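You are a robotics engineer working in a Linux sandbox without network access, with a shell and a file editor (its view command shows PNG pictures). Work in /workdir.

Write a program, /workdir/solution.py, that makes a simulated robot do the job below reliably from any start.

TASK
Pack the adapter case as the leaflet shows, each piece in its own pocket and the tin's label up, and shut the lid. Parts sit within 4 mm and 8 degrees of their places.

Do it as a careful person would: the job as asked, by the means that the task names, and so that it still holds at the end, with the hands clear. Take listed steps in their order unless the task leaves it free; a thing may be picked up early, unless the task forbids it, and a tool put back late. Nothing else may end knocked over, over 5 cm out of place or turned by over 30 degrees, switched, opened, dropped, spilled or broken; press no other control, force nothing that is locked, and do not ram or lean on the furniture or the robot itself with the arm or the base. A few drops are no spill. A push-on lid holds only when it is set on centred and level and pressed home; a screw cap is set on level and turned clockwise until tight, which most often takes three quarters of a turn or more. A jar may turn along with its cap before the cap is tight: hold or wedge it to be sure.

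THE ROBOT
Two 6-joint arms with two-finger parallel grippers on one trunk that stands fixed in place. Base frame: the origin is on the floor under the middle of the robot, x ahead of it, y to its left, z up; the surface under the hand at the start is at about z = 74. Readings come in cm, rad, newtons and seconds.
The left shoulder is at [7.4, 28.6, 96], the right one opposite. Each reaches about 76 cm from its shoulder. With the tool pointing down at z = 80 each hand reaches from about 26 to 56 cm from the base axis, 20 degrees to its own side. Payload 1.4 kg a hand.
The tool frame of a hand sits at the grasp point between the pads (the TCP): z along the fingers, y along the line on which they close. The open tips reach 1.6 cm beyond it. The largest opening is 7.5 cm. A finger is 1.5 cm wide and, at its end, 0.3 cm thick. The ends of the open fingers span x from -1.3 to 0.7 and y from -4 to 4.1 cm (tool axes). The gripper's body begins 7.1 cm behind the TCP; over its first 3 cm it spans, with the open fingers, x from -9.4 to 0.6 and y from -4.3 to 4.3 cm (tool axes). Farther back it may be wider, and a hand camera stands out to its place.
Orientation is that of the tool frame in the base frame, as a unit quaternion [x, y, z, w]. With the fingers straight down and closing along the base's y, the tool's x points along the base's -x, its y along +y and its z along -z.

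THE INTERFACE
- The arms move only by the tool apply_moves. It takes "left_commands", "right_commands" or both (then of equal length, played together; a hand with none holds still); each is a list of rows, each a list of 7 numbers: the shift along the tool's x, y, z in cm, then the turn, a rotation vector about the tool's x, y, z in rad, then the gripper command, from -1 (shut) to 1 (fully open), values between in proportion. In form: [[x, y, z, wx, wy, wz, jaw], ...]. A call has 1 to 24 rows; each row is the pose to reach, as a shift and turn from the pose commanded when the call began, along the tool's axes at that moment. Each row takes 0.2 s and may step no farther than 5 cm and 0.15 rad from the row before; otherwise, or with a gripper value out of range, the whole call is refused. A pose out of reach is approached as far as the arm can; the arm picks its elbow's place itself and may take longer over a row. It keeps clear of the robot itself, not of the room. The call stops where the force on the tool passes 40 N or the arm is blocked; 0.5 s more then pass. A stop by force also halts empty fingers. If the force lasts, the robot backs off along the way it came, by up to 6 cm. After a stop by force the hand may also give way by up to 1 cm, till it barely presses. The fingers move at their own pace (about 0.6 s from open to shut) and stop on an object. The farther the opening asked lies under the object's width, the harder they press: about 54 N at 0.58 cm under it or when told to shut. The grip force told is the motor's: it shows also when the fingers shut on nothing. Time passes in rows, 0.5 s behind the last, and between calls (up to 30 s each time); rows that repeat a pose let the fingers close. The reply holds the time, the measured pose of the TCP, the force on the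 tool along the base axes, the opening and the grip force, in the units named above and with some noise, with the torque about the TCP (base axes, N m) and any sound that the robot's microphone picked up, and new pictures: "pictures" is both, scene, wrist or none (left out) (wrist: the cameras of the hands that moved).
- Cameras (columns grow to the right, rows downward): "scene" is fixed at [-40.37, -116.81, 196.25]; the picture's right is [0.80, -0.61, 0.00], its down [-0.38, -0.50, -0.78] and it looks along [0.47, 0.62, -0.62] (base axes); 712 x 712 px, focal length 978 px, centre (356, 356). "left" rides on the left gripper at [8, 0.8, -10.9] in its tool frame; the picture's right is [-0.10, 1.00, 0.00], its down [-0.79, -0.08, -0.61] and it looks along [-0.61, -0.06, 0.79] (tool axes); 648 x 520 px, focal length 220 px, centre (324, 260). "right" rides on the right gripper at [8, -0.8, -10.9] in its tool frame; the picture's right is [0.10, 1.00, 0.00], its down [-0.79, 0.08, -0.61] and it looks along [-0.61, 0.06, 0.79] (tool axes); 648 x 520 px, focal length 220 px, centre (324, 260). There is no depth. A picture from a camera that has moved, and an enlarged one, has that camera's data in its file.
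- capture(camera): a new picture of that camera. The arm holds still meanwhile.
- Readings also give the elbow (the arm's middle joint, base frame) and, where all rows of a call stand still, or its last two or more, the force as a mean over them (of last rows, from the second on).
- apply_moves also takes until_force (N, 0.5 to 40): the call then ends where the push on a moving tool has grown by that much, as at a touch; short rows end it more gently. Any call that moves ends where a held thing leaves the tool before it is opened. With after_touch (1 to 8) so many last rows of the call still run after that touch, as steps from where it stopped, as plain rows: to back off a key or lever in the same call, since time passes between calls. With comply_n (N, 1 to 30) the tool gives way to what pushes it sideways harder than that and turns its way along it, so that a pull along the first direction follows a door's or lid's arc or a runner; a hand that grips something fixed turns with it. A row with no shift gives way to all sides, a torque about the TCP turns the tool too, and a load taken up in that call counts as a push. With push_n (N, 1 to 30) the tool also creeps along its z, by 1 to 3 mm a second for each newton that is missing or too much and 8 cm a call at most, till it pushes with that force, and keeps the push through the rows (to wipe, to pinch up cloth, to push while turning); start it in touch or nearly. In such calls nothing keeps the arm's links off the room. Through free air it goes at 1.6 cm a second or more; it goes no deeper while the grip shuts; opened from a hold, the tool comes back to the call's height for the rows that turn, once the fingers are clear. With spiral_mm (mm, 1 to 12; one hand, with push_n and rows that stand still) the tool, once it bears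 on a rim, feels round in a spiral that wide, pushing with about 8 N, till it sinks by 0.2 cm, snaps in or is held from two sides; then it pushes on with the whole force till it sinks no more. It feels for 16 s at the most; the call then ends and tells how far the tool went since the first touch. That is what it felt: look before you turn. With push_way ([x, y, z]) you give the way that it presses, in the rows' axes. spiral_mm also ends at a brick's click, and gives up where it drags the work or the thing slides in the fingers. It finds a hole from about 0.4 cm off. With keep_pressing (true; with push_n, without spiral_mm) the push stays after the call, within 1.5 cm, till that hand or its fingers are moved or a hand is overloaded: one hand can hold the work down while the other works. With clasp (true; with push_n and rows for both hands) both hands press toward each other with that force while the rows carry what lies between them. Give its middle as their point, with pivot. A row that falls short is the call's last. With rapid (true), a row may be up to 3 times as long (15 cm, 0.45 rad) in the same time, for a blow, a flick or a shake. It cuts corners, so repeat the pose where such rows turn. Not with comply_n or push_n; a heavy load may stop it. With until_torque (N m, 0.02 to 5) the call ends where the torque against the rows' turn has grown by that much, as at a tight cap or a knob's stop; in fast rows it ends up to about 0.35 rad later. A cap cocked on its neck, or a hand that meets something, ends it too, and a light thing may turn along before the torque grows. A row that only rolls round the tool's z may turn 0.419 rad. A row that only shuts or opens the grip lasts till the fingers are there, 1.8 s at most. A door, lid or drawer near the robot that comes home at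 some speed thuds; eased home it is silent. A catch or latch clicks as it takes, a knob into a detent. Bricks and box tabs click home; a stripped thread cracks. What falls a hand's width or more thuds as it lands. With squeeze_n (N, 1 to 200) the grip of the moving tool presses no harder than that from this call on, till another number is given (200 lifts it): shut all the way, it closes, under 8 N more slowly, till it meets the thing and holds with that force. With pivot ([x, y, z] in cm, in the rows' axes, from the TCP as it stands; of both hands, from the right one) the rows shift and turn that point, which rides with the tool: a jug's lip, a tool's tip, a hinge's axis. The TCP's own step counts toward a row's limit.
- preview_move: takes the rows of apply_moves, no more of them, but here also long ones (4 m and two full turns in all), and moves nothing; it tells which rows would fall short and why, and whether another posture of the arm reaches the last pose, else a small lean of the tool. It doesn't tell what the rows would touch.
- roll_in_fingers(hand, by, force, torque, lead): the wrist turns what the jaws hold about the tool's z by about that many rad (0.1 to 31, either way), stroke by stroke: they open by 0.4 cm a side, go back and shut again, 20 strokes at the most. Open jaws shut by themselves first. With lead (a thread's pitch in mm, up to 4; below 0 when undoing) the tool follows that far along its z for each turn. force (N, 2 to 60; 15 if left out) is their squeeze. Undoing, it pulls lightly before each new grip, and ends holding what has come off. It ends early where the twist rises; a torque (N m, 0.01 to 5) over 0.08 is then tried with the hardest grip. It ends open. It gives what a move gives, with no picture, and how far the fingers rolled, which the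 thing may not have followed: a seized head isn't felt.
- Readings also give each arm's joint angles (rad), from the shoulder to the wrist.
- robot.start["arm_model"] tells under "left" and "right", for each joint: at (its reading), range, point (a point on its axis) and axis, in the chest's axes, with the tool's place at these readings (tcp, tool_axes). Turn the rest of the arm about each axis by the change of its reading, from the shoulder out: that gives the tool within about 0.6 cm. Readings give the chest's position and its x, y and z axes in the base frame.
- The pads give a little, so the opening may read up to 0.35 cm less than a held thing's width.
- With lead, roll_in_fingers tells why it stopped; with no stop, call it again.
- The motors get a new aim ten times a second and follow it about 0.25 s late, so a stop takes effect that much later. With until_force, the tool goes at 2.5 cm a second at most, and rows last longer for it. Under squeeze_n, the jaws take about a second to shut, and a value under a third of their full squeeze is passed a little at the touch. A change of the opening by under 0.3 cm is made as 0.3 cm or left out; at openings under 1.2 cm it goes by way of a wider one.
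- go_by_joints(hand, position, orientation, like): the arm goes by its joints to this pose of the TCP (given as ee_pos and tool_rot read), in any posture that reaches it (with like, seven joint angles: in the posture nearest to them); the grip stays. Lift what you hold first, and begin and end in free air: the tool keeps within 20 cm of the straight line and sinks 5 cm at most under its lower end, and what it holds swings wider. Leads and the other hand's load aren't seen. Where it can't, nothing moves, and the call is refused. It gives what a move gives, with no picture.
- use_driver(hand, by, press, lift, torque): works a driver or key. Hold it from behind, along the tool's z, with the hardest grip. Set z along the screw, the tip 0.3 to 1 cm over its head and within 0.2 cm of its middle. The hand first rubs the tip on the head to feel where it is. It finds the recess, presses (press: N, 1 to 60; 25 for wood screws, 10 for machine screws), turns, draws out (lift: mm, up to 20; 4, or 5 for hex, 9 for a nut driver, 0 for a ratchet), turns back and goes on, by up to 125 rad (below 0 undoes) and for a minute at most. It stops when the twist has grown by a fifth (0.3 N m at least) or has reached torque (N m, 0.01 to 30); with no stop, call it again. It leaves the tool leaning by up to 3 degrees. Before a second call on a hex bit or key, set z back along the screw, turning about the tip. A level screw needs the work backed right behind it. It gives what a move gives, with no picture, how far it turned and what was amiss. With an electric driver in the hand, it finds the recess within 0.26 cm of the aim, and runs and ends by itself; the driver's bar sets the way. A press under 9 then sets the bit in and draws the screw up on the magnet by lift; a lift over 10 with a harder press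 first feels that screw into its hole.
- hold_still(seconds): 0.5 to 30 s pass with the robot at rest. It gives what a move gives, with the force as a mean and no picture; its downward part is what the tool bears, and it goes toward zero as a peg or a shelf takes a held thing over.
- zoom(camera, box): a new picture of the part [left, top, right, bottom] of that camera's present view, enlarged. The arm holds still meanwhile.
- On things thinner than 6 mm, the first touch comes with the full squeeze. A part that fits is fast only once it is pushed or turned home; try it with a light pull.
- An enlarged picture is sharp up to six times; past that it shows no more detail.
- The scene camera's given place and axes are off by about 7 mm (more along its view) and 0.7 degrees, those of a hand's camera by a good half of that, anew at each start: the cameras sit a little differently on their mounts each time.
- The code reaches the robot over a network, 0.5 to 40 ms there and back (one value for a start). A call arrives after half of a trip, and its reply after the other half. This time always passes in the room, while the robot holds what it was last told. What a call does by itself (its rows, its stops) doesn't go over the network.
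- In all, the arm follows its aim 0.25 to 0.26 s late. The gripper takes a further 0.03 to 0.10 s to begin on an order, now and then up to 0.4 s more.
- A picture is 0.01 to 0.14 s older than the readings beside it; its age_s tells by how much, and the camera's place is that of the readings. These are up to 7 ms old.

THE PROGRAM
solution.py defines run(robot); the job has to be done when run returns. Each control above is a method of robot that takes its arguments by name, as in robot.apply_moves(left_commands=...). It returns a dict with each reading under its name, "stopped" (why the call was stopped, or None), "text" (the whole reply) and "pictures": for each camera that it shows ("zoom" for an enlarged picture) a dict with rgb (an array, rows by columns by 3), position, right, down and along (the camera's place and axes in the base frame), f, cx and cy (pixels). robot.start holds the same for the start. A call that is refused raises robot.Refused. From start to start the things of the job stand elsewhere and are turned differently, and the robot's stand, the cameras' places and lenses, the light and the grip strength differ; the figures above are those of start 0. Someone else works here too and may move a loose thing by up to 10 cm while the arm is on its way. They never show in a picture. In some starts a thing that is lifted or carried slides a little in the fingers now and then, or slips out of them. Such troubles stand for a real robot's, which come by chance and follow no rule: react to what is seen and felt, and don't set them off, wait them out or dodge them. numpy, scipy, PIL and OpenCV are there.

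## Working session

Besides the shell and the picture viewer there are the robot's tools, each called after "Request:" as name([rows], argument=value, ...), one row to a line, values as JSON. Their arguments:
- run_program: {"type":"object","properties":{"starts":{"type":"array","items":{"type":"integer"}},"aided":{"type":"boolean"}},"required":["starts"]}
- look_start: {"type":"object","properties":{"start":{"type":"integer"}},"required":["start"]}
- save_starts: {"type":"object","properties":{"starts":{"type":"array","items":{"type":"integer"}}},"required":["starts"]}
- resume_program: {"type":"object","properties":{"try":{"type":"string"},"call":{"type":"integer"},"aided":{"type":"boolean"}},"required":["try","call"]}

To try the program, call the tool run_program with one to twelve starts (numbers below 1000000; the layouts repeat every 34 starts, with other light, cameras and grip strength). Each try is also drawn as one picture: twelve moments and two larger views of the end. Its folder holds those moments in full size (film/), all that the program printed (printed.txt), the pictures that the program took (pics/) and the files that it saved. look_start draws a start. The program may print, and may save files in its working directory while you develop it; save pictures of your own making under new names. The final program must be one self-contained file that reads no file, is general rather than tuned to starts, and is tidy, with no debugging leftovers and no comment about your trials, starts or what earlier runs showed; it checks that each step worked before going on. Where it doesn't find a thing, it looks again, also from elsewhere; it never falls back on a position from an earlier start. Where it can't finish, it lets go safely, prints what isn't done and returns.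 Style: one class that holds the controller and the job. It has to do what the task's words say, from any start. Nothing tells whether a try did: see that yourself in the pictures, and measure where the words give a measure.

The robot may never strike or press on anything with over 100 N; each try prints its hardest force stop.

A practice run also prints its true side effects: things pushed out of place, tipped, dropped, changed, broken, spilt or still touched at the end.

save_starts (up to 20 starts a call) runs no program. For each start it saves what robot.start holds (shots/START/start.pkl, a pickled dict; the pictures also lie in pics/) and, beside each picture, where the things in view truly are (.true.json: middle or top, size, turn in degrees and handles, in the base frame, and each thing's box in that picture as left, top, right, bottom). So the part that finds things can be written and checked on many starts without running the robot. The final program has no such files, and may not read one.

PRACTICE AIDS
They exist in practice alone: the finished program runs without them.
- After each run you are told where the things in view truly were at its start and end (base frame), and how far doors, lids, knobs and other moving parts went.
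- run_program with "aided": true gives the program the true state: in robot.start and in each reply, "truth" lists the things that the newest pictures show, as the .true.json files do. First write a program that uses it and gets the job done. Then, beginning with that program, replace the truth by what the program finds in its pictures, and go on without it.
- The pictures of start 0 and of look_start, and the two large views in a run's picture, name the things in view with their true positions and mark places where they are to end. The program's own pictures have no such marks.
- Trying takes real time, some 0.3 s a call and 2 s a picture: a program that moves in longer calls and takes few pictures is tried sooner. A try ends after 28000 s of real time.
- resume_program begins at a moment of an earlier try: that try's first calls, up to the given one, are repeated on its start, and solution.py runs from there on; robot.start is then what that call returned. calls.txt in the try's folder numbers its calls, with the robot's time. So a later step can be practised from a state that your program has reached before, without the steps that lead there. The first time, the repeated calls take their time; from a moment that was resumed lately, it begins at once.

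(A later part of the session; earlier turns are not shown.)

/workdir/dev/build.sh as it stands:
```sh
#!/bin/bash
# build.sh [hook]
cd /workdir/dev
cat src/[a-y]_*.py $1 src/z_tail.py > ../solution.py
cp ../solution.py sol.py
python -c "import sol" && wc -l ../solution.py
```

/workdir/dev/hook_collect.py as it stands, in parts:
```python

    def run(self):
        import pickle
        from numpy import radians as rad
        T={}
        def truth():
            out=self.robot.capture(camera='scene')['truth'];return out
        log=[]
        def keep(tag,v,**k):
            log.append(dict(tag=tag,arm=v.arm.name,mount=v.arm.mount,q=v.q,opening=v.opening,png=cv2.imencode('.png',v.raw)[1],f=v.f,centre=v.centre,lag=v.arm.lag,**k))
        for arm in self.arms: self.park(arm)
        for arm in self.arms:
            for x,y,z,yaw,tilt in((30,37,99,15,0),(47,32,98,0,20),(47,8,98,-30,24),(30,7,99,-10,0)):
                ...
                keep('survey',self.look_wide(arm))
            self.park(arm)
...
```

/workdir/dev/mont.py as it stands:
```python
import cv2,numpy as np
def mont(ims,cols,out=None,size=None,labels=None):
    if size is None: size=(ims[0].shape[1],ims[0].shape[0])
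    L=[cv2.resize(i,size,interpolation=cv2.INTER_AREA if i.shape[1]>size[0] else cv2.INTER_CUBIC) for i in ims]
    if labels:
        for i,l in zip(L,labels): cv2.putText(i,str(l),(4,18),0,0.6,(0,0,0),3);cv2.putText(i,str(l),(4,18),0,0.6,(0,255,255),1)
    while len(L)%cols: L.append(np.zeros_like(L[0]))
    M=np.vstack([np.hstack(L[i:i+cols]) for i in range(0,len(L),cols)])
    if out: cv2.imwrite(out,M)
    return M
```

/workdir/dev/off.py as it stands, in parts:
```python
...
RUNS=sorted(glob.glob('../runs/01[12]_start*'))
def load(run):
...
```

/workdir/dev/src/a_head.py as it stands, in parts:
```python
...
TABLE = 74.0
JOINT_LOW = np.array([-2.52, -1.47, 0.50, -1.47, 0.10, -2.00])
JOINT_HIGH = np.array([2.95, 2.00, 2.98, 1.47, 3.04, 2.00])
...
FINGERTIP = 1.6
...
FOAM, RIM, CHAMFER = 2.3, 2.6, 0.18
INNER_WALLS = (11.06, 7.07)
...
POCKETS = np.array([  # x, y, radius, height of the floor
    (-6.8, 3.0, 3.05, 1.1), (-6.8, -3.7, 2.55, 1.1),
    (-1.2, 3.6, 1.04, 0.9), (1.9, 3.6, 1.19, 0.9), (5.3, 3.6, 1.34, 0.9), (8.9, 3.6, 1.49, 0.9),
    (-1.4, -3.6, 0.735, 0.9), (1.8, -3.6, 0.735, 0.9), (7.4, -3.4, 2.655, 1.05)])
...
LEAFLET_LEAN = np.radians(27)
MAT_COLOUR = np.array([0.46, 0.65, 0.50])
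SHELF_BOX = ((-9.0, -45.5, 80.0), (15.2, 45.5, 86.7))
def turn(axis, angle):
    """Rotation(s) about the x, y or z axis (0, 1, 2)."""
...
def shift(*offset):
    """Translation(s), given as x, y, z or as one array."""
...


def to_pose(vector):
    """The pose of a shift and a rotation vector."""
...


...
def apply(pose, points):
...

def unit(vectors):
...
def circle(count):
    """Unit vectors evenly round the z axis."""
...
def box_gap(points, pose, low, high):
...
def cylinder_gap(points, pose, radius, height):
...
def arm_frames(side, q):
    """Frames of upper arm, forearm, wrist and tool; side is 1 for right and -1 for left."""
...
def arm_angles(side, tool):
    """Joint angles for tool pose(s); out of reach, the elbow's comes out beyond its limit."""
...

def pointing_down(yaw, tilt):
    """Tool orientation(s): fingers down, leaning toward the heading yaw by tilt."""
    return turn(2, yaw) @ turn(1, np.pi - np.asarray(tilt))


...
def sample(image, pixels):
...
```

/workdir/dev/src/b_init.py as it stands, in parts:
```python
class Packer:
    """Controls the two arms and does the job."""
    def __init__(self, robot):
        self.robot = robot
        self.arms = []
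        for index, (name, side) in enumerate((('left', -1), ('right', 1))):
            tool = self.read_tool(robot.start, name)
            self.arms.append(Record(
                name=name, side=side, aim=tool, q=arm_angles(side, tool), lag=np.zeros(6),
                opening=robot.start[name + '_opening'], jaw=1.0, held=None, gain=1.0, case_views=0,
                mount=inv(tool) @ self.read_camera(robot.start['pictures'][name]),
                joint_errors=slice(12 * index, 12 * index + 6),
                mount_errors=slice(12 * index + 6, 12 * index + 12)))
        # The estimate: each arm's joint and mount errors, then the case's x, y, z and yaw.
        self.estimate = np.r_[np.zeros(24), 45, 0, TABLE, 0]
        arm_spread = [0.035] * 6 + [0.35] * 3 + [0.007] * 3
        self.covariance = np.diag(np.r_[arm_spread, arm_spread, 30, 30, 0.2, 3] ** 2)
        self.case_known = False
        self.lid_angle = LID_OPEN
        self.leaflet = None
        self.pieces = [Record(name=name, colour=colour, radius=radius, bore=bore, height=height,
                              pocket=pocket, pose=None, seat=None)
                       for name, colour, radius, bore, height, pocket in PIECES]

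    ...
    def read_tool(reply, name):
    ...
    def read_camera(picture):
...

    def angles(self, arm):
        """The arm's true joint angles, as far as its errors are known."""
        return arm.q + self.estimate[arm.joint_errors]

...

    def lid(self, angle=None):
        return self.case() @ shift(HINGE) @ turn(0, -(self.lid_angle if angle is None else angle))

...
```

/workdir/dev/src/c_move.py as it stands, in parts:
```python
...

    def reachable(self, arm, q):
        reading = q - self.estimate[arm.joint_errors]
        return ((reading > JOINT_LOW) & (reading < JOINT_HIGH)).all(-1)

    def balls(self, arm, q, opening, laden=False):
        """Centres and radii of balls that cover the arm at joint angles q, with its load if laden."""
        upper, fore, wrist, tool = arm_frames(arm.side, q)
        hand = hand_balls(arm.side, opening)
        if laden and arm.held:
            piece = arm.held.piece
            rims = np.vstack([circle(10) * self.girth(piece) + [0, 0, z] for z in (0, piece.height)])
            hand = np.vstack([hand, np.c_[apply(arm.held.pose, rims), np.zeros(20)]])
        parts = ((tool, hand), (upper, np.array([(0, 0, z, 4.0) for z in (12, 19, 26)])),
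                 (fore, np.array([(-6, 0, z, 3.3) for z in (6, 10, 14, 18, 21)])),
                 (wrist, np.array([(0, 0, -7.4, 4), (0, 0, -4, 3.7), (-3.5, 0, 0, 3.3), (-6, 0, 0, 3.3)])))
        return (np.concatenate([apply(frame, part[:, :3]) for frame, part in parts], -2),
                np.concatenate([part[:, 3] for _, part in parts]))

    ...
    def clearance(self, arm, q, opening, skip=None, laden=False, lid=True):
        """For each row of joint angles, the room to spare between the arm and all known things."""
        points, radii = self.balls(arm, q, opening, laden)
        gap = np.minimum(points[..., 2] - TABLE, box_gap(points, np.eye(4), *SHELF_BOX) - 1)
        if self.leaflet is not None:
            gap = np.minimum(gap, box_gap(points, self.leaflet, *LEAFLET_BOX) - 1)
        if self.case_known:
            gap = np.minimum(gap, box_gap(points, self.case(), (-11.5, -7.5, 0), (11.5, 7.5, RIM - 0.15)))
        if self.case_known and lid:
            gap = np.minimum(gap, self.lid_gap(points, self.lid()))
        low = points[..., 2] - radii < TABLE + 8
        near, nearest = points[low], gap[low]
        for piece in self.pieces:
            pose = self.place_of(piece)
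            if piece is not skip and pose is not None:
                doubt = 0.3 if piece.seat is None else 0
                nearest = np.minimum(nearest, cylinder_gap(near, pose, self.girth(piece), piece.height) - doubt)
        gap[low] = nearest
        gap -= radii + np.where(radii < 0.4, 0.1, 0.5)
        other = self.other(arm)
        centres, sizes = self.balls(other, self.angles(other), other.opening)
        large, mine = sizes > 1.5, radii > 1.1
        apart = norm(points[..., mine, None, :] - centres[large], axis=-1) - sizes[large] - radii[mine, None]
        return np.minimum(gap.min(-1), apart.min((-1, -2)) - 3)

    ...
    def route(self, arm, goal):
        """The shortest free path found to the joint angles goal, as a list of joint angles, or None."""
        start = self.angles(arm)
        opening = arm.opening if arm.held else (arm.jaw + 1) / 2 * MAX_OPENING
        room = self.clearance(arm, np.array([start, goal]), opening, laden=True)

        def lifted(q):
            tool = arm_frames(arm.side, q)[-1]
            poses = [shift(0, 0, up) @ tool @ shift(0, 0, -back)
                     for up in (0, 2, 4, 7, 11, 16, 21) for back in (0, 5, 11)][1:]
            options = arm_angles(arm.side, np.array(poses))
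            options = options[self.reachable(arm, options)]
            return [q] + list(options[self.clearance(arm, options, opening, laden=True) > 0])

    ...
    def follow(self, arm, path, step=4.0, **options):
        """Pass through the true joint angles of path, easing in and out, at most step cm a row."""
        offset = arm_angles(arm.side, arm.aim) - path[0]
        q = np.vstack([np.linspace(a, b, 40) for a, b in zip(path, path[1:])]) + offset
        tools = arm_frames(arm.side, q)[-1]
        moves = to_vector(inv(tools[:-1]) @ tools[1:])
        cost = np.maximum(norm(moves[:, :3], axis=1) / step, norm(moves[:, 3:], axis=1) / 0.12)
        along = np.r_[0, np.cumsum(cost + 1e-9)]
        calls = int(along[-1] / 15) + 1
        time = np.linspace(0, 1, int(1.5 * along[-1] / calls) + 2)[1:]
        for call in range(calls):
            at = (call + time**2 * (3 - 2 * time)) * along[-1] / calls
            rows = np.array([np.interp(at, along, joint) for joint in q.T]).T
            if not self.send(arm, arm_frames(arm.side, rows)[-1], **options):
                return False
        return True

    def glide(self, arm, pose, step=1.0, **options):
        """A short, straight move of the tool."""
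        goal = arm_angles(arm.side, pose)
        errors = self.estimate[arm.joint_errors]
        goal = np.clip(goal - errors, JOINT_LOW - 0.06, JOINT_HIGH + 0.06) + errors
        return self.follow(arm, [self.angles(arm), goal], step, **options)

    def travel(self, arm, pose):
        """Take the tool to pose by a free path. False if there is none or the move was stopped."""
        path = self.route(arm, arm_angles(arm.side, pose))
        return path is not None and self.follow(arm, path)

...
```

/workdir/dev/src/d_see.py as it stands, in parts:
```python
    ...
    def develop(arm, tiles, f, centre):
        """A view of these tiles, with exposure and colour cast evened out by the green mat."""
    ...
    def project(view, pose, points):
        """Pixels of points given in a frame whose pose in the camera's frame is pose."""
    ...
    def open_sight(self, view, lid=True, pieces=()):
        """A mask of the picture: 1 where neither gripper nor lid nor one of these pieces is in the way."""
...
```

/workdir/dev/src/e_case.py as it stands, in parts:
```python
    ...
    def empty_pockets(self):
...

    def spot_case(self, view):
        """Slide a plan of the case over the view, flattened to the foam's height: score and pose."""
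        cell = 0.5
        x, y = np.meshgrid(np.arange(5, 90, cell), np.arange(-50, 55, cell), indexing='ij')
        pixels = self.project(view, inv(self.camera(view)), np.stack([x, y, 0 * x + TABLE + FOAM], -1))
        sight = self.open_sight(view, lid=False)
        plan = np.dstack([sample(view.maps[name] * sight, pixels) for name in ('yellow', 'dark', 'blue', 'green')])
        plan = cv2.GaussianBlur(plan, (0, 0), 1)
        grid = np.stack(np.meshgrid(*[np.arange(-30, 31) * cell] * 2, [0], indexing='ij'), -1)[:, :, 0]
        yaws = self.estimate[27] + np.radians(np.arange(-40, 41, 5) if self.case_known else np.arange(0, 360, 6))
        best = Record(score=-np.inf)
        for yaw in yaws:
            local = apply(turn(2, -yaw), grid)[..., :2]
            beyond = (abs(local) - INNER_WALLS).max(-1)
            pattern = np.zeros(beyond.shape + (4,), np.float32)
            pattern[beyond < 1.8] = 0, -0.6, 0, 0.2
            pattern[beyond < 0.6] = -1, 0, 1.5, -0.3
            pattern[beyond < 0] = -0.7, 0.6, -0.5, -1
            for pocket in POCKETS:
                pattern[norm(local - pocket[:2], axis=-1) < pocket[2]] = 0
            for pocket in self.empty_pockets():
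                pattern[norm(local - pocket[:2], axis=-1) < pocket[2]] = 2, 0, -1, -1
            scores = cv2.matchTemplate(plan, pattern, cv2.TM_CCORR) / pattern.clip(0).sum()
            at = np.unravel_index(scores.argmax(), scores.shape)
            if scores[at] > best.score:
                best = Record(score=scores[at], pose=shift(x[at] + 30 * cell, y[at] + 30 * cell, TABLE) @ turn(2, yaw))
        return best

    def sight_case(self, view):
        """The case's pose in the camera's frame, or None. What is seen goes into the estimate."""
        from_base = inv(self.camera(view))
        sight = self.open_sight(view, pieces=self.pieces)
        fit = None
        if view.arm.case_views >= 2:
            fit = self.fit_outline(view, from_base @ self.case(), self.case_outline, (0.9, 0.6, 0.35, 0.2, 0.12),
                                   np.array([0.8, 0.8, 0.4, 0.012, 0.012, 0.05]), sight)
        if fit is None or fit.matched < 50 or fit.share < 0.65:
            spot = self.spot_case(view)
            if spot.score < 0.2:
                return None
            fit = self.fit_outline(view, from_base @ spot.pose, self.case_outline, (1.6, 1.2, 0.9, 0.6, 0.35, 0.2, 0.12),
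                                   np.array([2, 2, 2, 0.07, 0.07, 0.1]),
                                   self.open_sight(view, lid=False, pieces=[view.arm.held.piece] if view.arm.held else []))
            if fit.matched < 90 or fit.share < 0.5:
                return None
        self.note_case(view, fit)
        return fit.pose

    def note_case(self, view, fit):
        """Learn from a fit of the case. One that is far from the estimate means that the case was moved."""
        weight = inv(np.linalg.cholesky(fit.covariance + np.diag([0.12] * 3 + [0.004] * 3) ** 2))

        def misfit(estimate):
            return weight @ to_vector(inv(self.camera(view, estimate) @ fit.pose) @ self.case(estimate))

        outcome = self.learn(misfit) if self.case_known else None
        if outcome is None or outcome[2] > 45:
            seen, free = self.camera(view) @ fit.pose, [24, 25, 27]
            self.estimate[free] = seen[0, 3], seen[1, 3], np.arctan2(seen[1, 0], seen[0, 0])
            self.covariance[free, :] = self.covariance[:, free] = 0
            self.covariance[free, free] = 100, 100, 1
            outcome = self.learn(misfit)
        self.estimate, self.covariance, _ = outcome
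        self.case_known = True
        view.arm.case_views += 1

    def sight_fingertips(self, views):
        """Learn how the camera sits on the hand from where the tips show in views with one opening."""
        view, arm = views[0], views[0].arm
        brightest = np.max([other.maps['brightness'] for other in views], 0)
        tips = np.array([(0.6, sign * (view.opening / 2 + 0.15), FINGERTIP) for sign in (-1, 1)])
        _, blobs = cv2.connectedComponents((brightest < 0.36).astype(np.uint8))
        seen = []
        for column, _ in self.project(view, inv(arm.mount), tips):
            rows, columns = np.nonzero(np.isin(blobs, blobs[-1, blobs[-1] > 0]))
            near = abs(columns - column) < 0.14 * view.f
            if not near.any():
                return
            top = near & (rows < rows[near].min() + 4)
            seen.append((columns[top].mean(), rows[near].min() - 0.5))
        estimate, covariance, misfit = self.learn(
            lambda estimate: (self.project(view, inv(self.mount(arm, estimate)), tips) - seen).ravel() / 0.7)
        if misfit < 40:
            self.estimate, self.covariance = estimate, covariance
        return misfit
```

```bash
cd /workdir/dev/src; python - <<'E'
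import re
s=open('b_init.py').read()
a=s.index("        for index, (name, side)");b=s.index("        self.case_known")
s=s[:a]+'''        for index, (name, side) in enumerate((('left', -1), ('right', 1))):
            tool = self.read_tool(robot.start, name)
            q = arm_angles(side, tool)
            self.arms.append(Record(
                name=name, side=side, aim=tool, q=q, lag=np.zeros(6), home=q, home_point=tool[:3, 3],
                opening=robot.start[name + '_opening'], jaw=1.0, held=None, gain=1.0, case_views=0,
                mount=inv(tool) @ self.read_camera(robot.start['pictures'][name]),
                errors=slice(4 + 15 * index, 19 + 15 * index)))
        # The estimate: the case's x, y, z and yaw; then for each arm the errors of its joints,
        # of the tool's place in the starting posture, and of the camera's mount.
        self.estimate = np.r_[45, 0, TABLE, 0, np.zeros(30)]
        arm_spread = [0.015] * 3 + [0.04] * 3 + [0.4] * 3 + [0.35] * 3 + [0.007] * 3
        self.covariance = np.diag(np.r_[30, 30, 0.1, 3, arm_spread, arm_spread] ** 2)
'''+s[b:]
a=s.index("    def angles(");b=s.index("    def lid(")
s=s[:a]+'''    def errors(self, arm, estimate=None):
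        """How far the arm's joints, its base and its camera's mount are off."""
        joints, point, mount = np.split((self.estimate if estimate is None else estimate)[arm.errors], [6, 9])
        return joints, arm.home_point + point - arm_frames(arm.side, arm.home + joints)[-1][:3, 3], mount

    def frames(self, arm, q, estimate=None):
        """The true frames of the arm's links when its joints read q."""
        joints, base, _ = self.errors(arm, estimate)
        return [shift(base) @ frame for frame in arm_frames(arm.side, q + joints)]

    def solve(self, arm, tool):
        """The joint readings at which the tool truly has the given pose(s)."""
        joints, base, _ = self.errors(arm)
        return arm_angles(arm.side, shift(-base) @ tool) - joints

    def tool(self, arm):
        return self.frames(arm, arm.q)[-1]

    def mount(self, arm, estimate=None):
        """The camera's pose in the tool's frame."""
        return arm.mount @ to_pose(self.errors(arm, estimate)[2])

    def camera(self, view, estimate=None):
        return self.frames(view.arm, view.q, estimate)[-1] @ self.mount(view.arm, estimate)

    def case(self, estimate=None):
        estimate = self.estimate if estimate is None else estimate
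        return shift(estimate[:3]) @ turn(2, estimate[3])

'''+s[b:]
open('b_init.py','w').write(s)

s=open('c_move.py').read()
a=s.index("    def reachable");b=s.index("    def balls")
s=s[:a]+s[b:]
s=s.replace("upper, fore, wrist, tool = arm_frames(arm.side, q)","upper, fore, wrist, tool = self.frames(arm, q)")
s=s.replace("self.angles(other)","other.q").replace("start = self.angles(arm)","start = arm.q")
s=s.replace("tool = arm_frames(arm.side, q)[-1]\n            poses","tool = self.frames(arm, q)[-1]\n            poses")
s=s.replace("options = arm_angles(arm.side, np.array(poses))","options = self.solve(arm, np.array(poses))").replace("self.reachable(arm, options)","within_limits(options)")
s=s.replace("the true joint angles of path","the joint angles of path")
a=s.index("        goal = arm_angles(arm.side, pose)\n        errors");b=s.index("    def travel")
s=s[:a]+'''        goal = np.clip(self.solve(arm, pose), JOINT_LOW - 0.06, JOINT_HIGH + 0.06)
        return self.follow(arm, [arm.q, goal], step, **options)

'''+s[b:]
s=s.replace("self.route(arm, arm_angles(arm.side, pose))","self.route(arm, self.solve(arm, pose))")
open('c_move.py','w').write(s)

s=open('a_head.py').read()
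s=s.replace("def pointing_down",'''def within_limits(q):
    return ((q > JOINT_LOW) & (q < JOINT_HIGH)).all(-1)


def pointing_down''')
open('a_head.py','w').write(s)

s=open('e_case.py').read()
s=s.replace("self.estimate[27]","self.estimate[3]").replace("[24, 25, 27]","[0, 1, 3]")
s=s.replace('''        weight = inv(np.linalg.cholesky(fit.covariance + np.diag([0.12] * 3 + [0.004] * 3) ** 2))
''','''        wrist = (inv(self.mount(view.arm) @ fit.pose) @ [0, 0, -16, 1])[:3]
        play = np.diag([0.12] * 3 + [0.005] * 3)
        play[:3, 3:] = np.cross(wrist, play[3:, 3:]).T
        weight = inv(np.linalg.cholesky(fit.covariance + play @ play.T))
''')
s=s.replace("tips = np.array([(0.6, sign * (view.opening / 2 + 0.15), FINGERTIP) for sign in (-1, 1)])","tips = np.array([(0.7, sign * (view.opening / 2 + 0.15), FINGERTIP - 0.3) for sign in (-1, 1)])")
s=s.replace("            spot = self.spot_case(view)\n            if spot.score < 0.2:","            spot = self.spot_case(view)\n            if spot.score < 0.22:").replace("fit.matched < 90 or fit.share < 0.5","fit.matched < 90 or fit.share < 0.65")
open('e_case.py','w').write(s)
E
cd ..; ./build.sh hook_collect.py; sed -i 's/\[24:\]/[:4]/' t1.py; python t1.py | grep -v '|'; cat > t7.py <<'E'
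from off import *
MM=[]
for s in range(34):
    st=pickle.load(open(f'../shots/{s}/start.pkl','rb'));P=Packer(R(start=st))
    for a in P.arms:
        p=st['pictures'][a.name];im=cv2.resize(p['rgb'][:260],None,fx=2,fy=2,interpolation=cv2.INTER_CUBIC)
        v=P.develop(a,[im],p['f']*2,np.array([647.5,519.5]));m=P.sight_fingertips([v])
        if m is not None and m<15: MM.append((P.mount(a)[:3,3]-a.mount[:3,3])*[1,a.side,1])
MM=np.array(MM);print(len(MM),MM.mean(0),np.median(MM,0),MM.std(0))
E
python t7.py
```

```text
665 ../solution.py
   err [ 0.12  0.01  0.02  0.    0.   -0.13] [3, 3] [0.3  0.3  0.09 0.58] 4.5s
   err [-0.19  0.09  0.01  0.    0.    0.36] [0, 3] [0.44 0.54 0.1  0.94] 4.7s
   err [-0.84  0.03  0.01  0.    0.    0.19] [2, 3] [0.3  0.35 0.09 0.59] 4.9s
   err [ 0.14  0.23  0.    0.    0.   -0.35] [4, 0] [0.44 0.46 0.1  0.91] 4.6s
   err [ 0.13  0.06  0.    0.    0.   -0.21] [4, 0] [0.46 0.56 0.1  0.91] 4.3s
   err [ 0.05 -0.11  0.01  0.    0.   -0.2 ] [3, 0] [0.42 0.61 0.1  0.95] 4.4s
   err [-0.18 -0.    0.01  0.    0.   -0.31] [4, 4] [0.29 0.33 0.09 0.55] 4.3s
   err [ 0.11  0.13  0.02  0.    0.   -0.34] [4, 1] [0.4  0.34 0.1  0.54] 4.4s
   err [ 0.46 -0.38 -0.    0.    0.    0.05] [2, 2] [0.31 0.42 0.1  0.63] 4.6s
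   err [ 0.06  0.05  0.01  0.    0.   -0.31] [4, 1] [0.34 0.34 0.1  0.64] 4.4s
[-0.04  0.01  0.03] [0.38 0.31 0.36]
13 [ 0.04  0.06 -0.17] [ 0.08  0.16 -0.22] [0.31 0.33 0.39]
```

```bash
cd /workdir/dev/src; python - <<'E'
s=open('a_head.py').read()
s=s.replace("MAT_COLOUR =","CELL = 0.4\nBENCH = np.stack(np.meshgrid(np.arange(4, 92, CELL), np.arange(-62, 66, CELL), [TABLE], indexing='ij'), -1)[:, :, 0]\nMAT_COLOUR =")
s+='''def slide(plan, pattern, reach, yaws):
    """Where on a plan of the bench a pattern, a function of its own x and y, fits best: score and pose."""
    half = int(reach / CELL)
    grid = BENCH[:2 * half + 1, :2 * half + 1] - BENCH[half, half]
    best = Record(score=-np.inf)
    for yaw in yaws:
        weights = pattern(apply(turn(2, -yaw), grid)[..., :2]).astype(np.float32)
        scores = cv2.matchTemplate(plan, weights, cv2.TM_CCORR) / weights.clip(0).sum()
        i, j = np.unravel_index(scores.argmax(), scores.shape)
        if scores[i, j] > best.score:
            best = Record(score=scores[i, j], pose=shift(BENCH[i + half, j + half]) @ turn(2, yaw))
    return best


def frame_along(axis, toward):
    """Rotation(s) with z along axis and x as near as can be to toward."""
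    y = unit(np.cross(axis, toward))
    return np.stack([np.cross(y, axis), y, np.broadcast_to(axis, y.shape)], -1)


'''
open('a_head.py','w').write(s)
s=open('e_case.py').read()
a=s.index("    def spot_case");b=s.index("    def sight_case")
s=s[:a]+'''    def flatten(self, view, colours, height, lid):
        """The view's colour maps as a plan of the bench at this height; 0 where nothing shows."""
        pixels = self.project(view, inv(self.camera(view)), BENCH + [0, 0, height])
        sight = self.open_sight(view, lid)
        return cv2.GaussianBlur(np.dstack([sample(view.maps[name] * sight, pixels) for name in colours]), (0, 0), 1)

    def spot_case(self, view):
        """The case's rough pose in a view, with a score."""
        def pattern(local):
            beyond = (abs(local) - INNER_WALLS).max(-1)
            weights = np.zeros(beyond.shape + (4,))
            weights[beyond < 1.8] = 0, -0.6, 0, 0.2
            weights[beyond < 0.6] = -1, 0, 1.5, -0.3
            weights[beyond < 0] = -0.7, 0.6, -0.5, -1
            for pockets, weight in ((POCKETS, 0), (self.empty_pockets(), (2, 0, -1, -1))):
                for pocket in pockets:
                    weights[norm(local - pocket[:2], axis=-1) < pocket[2]] = weight
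            return weights

        yaws = self.estimate[3] + np.radians(np.arange(-40, 41, 5) if self.case_known else np.arange(0, 360, 6))
        return slide(self.flatten(view, ('yellow', 'dark', 'blue', 'green'), FOAM, False), pattern, 14.5, yaws)

'''+s[b:]
open('e_case.py','w').write(s)
E
cat > f_pieces.py <<'E'
    # ---- Finding the leaflet and the pieces ----

    def find_leaflet(self, views):
        """The leaflet's board, known by the line where its white foot meets the green mat."""
        def pattern(local):
            along, behind = abs(local[..., 0]), local[..., 1]
            weights = np.where((along < 21) & (behind > 0), 1.0, -1.0) * (abs(behind) < 2) * (along < 24)
            return np.dstack([weights, -weights])

        plans = sum(self.flatten(view, ('white', 'green'), 0, True) for view in views)
        plans[BENCH[..., 0] < 42] = 0
        spot = slide(plans / (plans.sum(-1, keepdims=True) + 0.3), pattern, 24, np.radians(np.arange(-135, -44, 1.5)))
        if spot.score > 0.3:
            self.leaflet = spot.pose @ turn(0, -LEAFLET_LEAN)
        return spot.score

    def probes(self, piece):
        """Points that show a piece's colour and points just beyond it, about its middle, seen from +x +z."""
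        top, ring = piece.height / 2, circle(12)
        if piece.colour == 'white':
            return (ring * (piece.radius + piece.bore) / 2 + [0, 0, top],
                    np.vstack([ring * (piece.radius + 0.45), ring * (piece.bore - 0.45)]) + [0, 0, top])
        if piece.colour == 'orange':
            return ring * (piece.radius - 0.7) + [0, 0, top], ring * (piece.radius + 0.3) + [0, 0, top]
        front = ring[[-2, -1, 0, 1, 2]] * (piece.radius - 0.15)
        inside = [front + [0, 0, z * top] for z in (-0.8, 0, 0.8)] + [ring[3:10] * (piece.radius - 0.2) + [0, 0, top]]
        around = ring * (piece.radius + 0.5)
        return np.vstack(inside), np.vstack([around[np.r_[-3:4]] - [0, 0, top], around[3:10] + [0, 0, top]])

    def likeness(self, view, sight, piece, middles, axis):
        """How well the view shows the piece at each of these middles, and how much it could tell there."""
        camera = self.camera(view)
        from_base, colour = inv(camera), view.maps[piece.colour]
        inside, outside = self.probes(piece)
        toward = camera[:3, 3] - middles
        pixels = self.project(view, from_base, middles + axis * piece.height / 2)
        weight = sample(sight, pixels) * (view.f / 14 / norm(toward, axis=1)).clip(0, 1.5) ** 2
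        size = max(int(2.2 * piece.radius * view.f / norm(toward, axis=1).min()), 3)
        near = (weight > 0) & (sample(cv2.blur(colour, (size, size)), pixels) > 0.03)
        ends = np.where((toward[near] @ axis)[:, None] < 0, -axis, axis)
        turned = np.swapaxes(frame_along(ends, toward[near]), 1, 2)

        def share(image, points):
            where = self.project(view, from_base, middles[near, None] + points @ turned)
            shown = sample(sight, where)
            return (sample(image, where) * shown).sum(1) / (shown.sum(1) + 0.5), shown.mean(1)

        score = np.zeros(len(middles))
        own, shown = share(colour, inside)
        score[near] = own * (0.75 + 0.25 * share(view.maps['green'], outside)[0]) - share(colour, outside)[0]
        weight[near] *= shown**2
        return score, weight

    def spot_piece(self, views, piece, around=None, reach=0.0):
        """The place on the bench that looks most like the piece standing there, with a score."""
        cell = 0.3 if around is None else min(0.3, reach / 15)
        low, high = ((15, -54), (80, 60)) if around is None else (around[:2] - reach, around[:2] + reach)
        grid = np.stack(np.meshgrid(*map(np.arange, low, high, (cell, cell)), [TABLE + piece.height / 2],
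                                    indexing='ij'), -1)[:, :, 0]
        middles = grid.reshape(-1, 3)
        free = box_gap(middles, self.case(), (-11.5, -7.5, 0), (11.5, 7.5, 9)) > piece.radius - 0.7
        for other in self.pieces:
            if other is not piece and other.pose is not None:
                free &= cylinder_gap(middles, other.pose, other.radius, 9) > piece.radius - 0.7
        sharp, wide, total = np.zeros((3,) + grid.shape[:2])
        for view in views:
            score, weight = (part.reshape(total.shape) for part in
                             self.likeness(view, self.open_sight(view), piece, middles, np.array([0., 0, 1])))
            sharp += weight * score
            wide += weight * cv2.dilate(score, np.ones((4, 4)))
            total += weight
        scores = np.where(free.reshape(total.shape), (wide + 0.1 * sharp) / (1.1 * total + 0.15), -1)
        at = np.unravel_index(scores.argmax(), scores.shape)
        return Record(score=scores[at], pose=shift(*grid[at][:2], TABLE))

E
cd ..; ./build.sh hook_collect.py; cat >> off.py <<'E'
def calib(P,V):
    for a in P.arms: P.sight_fingertips([v for v in V if v.arm is a and v.d['tag']=='survey'])
    sp=[P.spot_case(v).score for v in V]
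    for k in np.argsort(sp)[::-1]: P.sight_case(V[k])
TN=['large pilot ring','small pilot ring','large drive hub','small drive hub','red injector sleeve','yellow injector sleeve','purple injector sleeve','blue injector sleeve','brass adapter','brass adapter','seal tin']
def tpos(s,i): return [np.array(t['centre'][:2]) for t in truth(s%34) if t['name']==TN[i]]
E
cat > t8.py <<'E'
from off import *
for run in RUNS:
    s,P,V=load(run);calib(P,V);t=time.time();sc=P.find_leaflet(V);L=[x for x in truth(s) if x['name']=='leaflet']
    F=P.leaflet@turn(0,LEAFLET_LEAN)@shift(0,9.65,0) if P.leaflet is not None else np.eye(4)
    print(s,'leaf %.2f'%sc,F[:2,3],np.degrees(np.arctan2(F[1,0],F[0,0])).round(),[(l['centre'][:2],l['yaw']) for l in L]);o=[]
    for i,p in enumerate(P.pieces):
        r=P.spot_piece(V,p);p.pose=r.pose;e=min([norm(r.pose[:2,3]-x) for x in tpos(s,i)]+[99]);
        o.append('%s %.2f(%.1f)'%(p.name[0]+p.name.split()[-1][0],r.score,e))
    o2=[]
    for p in P.pieces:
        g=R(**vars(p));o2.append('%.2f'%P.spot_piece(V,g).score)
    print('  ',' '.join(o),'\n     next:',' '.join(o2),'%.0fs'%(time.time()-t))
E
python t8.py
```

```text
756 ../solution.py
0 leaf 0.72 [ 76.02 -25.64] -86.0 []
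   lr 0.87(0.1) sr 0.88(0.5) lh 0.58(0.5) sh 0.85(0.6) rs 0.63(0.2) ys 0.76(0.6) ps 0.77(0.2) bs 0.89(0.0) fa 0.82(0.2) sa 0.78(0.4) tt 0.88(0.4) 
     next: 0.16 0.18 0.29 0.37 0.42 0.43 0.23 0.28 0.78 0.78 0.10 8s
7 leaf 0.27 [0. 0.] 0.0 []
   lr 0.83(0.5) sr 0.65(1.0) lh 0.85(0.5) sh 0.82(0.4) rs 0.76(0.2) ys 0.59(0.4) ps 0.50(0.5) bs 0.78(0.4) fa 0.85(0.4) sa 0.78(0.4) tt 0.77(0.4) 
     next: 0.15 0.16 0.24 0.23 0.46 0.28 0.31 0.26 0.78 0.78 0.07 7s
12 leaf 0.73 [ 72.37 -14.86] -98.0 []
   lr 0.80(0.7) sr 0.86(0.7) lh 0.77(0.8) sh 0.84(0.8) rs 0.79(0.8) ys 0.48(1.2) ps 0.66(0.8) bs 0.86(0.9) fa 0.86(0.7) sa 0.81(1.2) tt 0.88(0.8) 
     next: 0.19 0.20 0.23 0.26 0.47 0.32 0.20 0.46 0.75 0.75 0.08 8s
16 leaf 0.59 [ 72.85 -26.55] -88.0 [([70.6, -28.0], -89.0)]
   lr 0.66(0.1) sr 0.76(0.2) lh 0.75(0.4) sh 0.70(0.2) rs 0.37(0.7) ys 0.78(1.3) ps 0.57(1.4) bs 0.86(1.6) fa 0.75(0.4) sa 0.70(0.4) tt 0.71(0.4) 
     next: 0.19 0.14 0.24 0.29 0.36 0.73 0.21 0.44 0.66 0.66 0.14 8s
20 leaf 0.55 [ 71.13 -22.71] -99.0 []
   lr 0.80(0.3) sr 0.85(0.5) lh 0.74(0.3) sh 0.70(0.4) rs 0.71(0.7) ys 0.69(0.4) ps 0.52(0.6) bs 0.65(0.9) fa 0.74(0.4) sa 0.64(0.9) tt 0.87(0.3) 
     next: 0.16 0.22 0.20 0.27 0.38 0.34 0.30 0.37 0.58 0.58 0.07 7s
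24 leaf 0.36 [ 77.25 -20.55] -88.0 []
   lr 0.62(0.3) sr 0.68(0.2) lh 0.56(0.4) sh 0.77(0.1) rs 0.44(1.2) ys 0.66(2.1) ps 0.58(0.6) bs 0.61(0.5) fa 0.53(0.4) sa 0.52(2.2) tt 0.74(0.0) 
     next: 0.15 0.17 0.25 0.36 0.42 0.39 0.33 0.32 0.51 0.51 0.10 7s
27 leaf 0.23 [0. 0.] 0.0 []
   lr 0.88(0.4) sr 0.82(0.5) lh 0.74(0.3) sh 0.86(0.3) rs 0.67(0.4) ys 0.68(0.4) ps 0.77(0.2) bs 0.81(0.4) fa 0.71(0.4) sa 0.70(0.5) tt 0.67(0.3) 
     next: 0.15 0.17 0.25 0.27 0.41 0.37 0.27 0.31 0.68 0.68 0.11 8s
28 leaf 0.26 [0. 0.] 0.0 []
   lr 0.77(0.2) sr 0.87(0.4) lh 0.79(0.3) sh 0.88(0.3) rs 0.73(0.6) ys 0.63(0.8) ps 0.61(0.6) bs 0.74(0.5) fa 0.82(0.6) sa 0.78(0.1) tt 0.62(0.2) 
     next: 0.16 0.16 0.21 0.26 0.44 0.35 0.30 0.23 0.74 0.74 0.07 10s
6 leaf 0.67 [ 68.29 -30.96] -101.0 [([68.7, -29.9], -100.0)]
   lr 0.85(0.6) sr 0.86(0.5) lh 0.78(0.4) sh 0.87(0.4) rs 0.73(0.5) ys 0.61(0.8) ps 0.69(0.7) bs 0.88(0.5) fa 0.82(0.6) sa 0.80(0.6) tt 0.87(0.6) 
     next: 0.17 0.18 0.26 0.25 0.38 0.26 0.25 0.28 0.79 0.79 0.08 8s
8 leaf 0.68 [ 74.04 -11.49] -87.0 []
   lr 0.80(0.1) sr 0.85(0.1) lh 0.82(0.1) sh 0.20(99.0) rs 0.70(0.2) ys 0.71(0.4) ps 0.79(0.1) bs 0.90(0.1) fa 0.83(0.3) sa 0.80(0.5) tt 0.80(0.4) 
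     next: 0.20 0.19 0.16 0.17 0.47 0.35 0.25 0.38 0.76 0.76 0.08 10s
```

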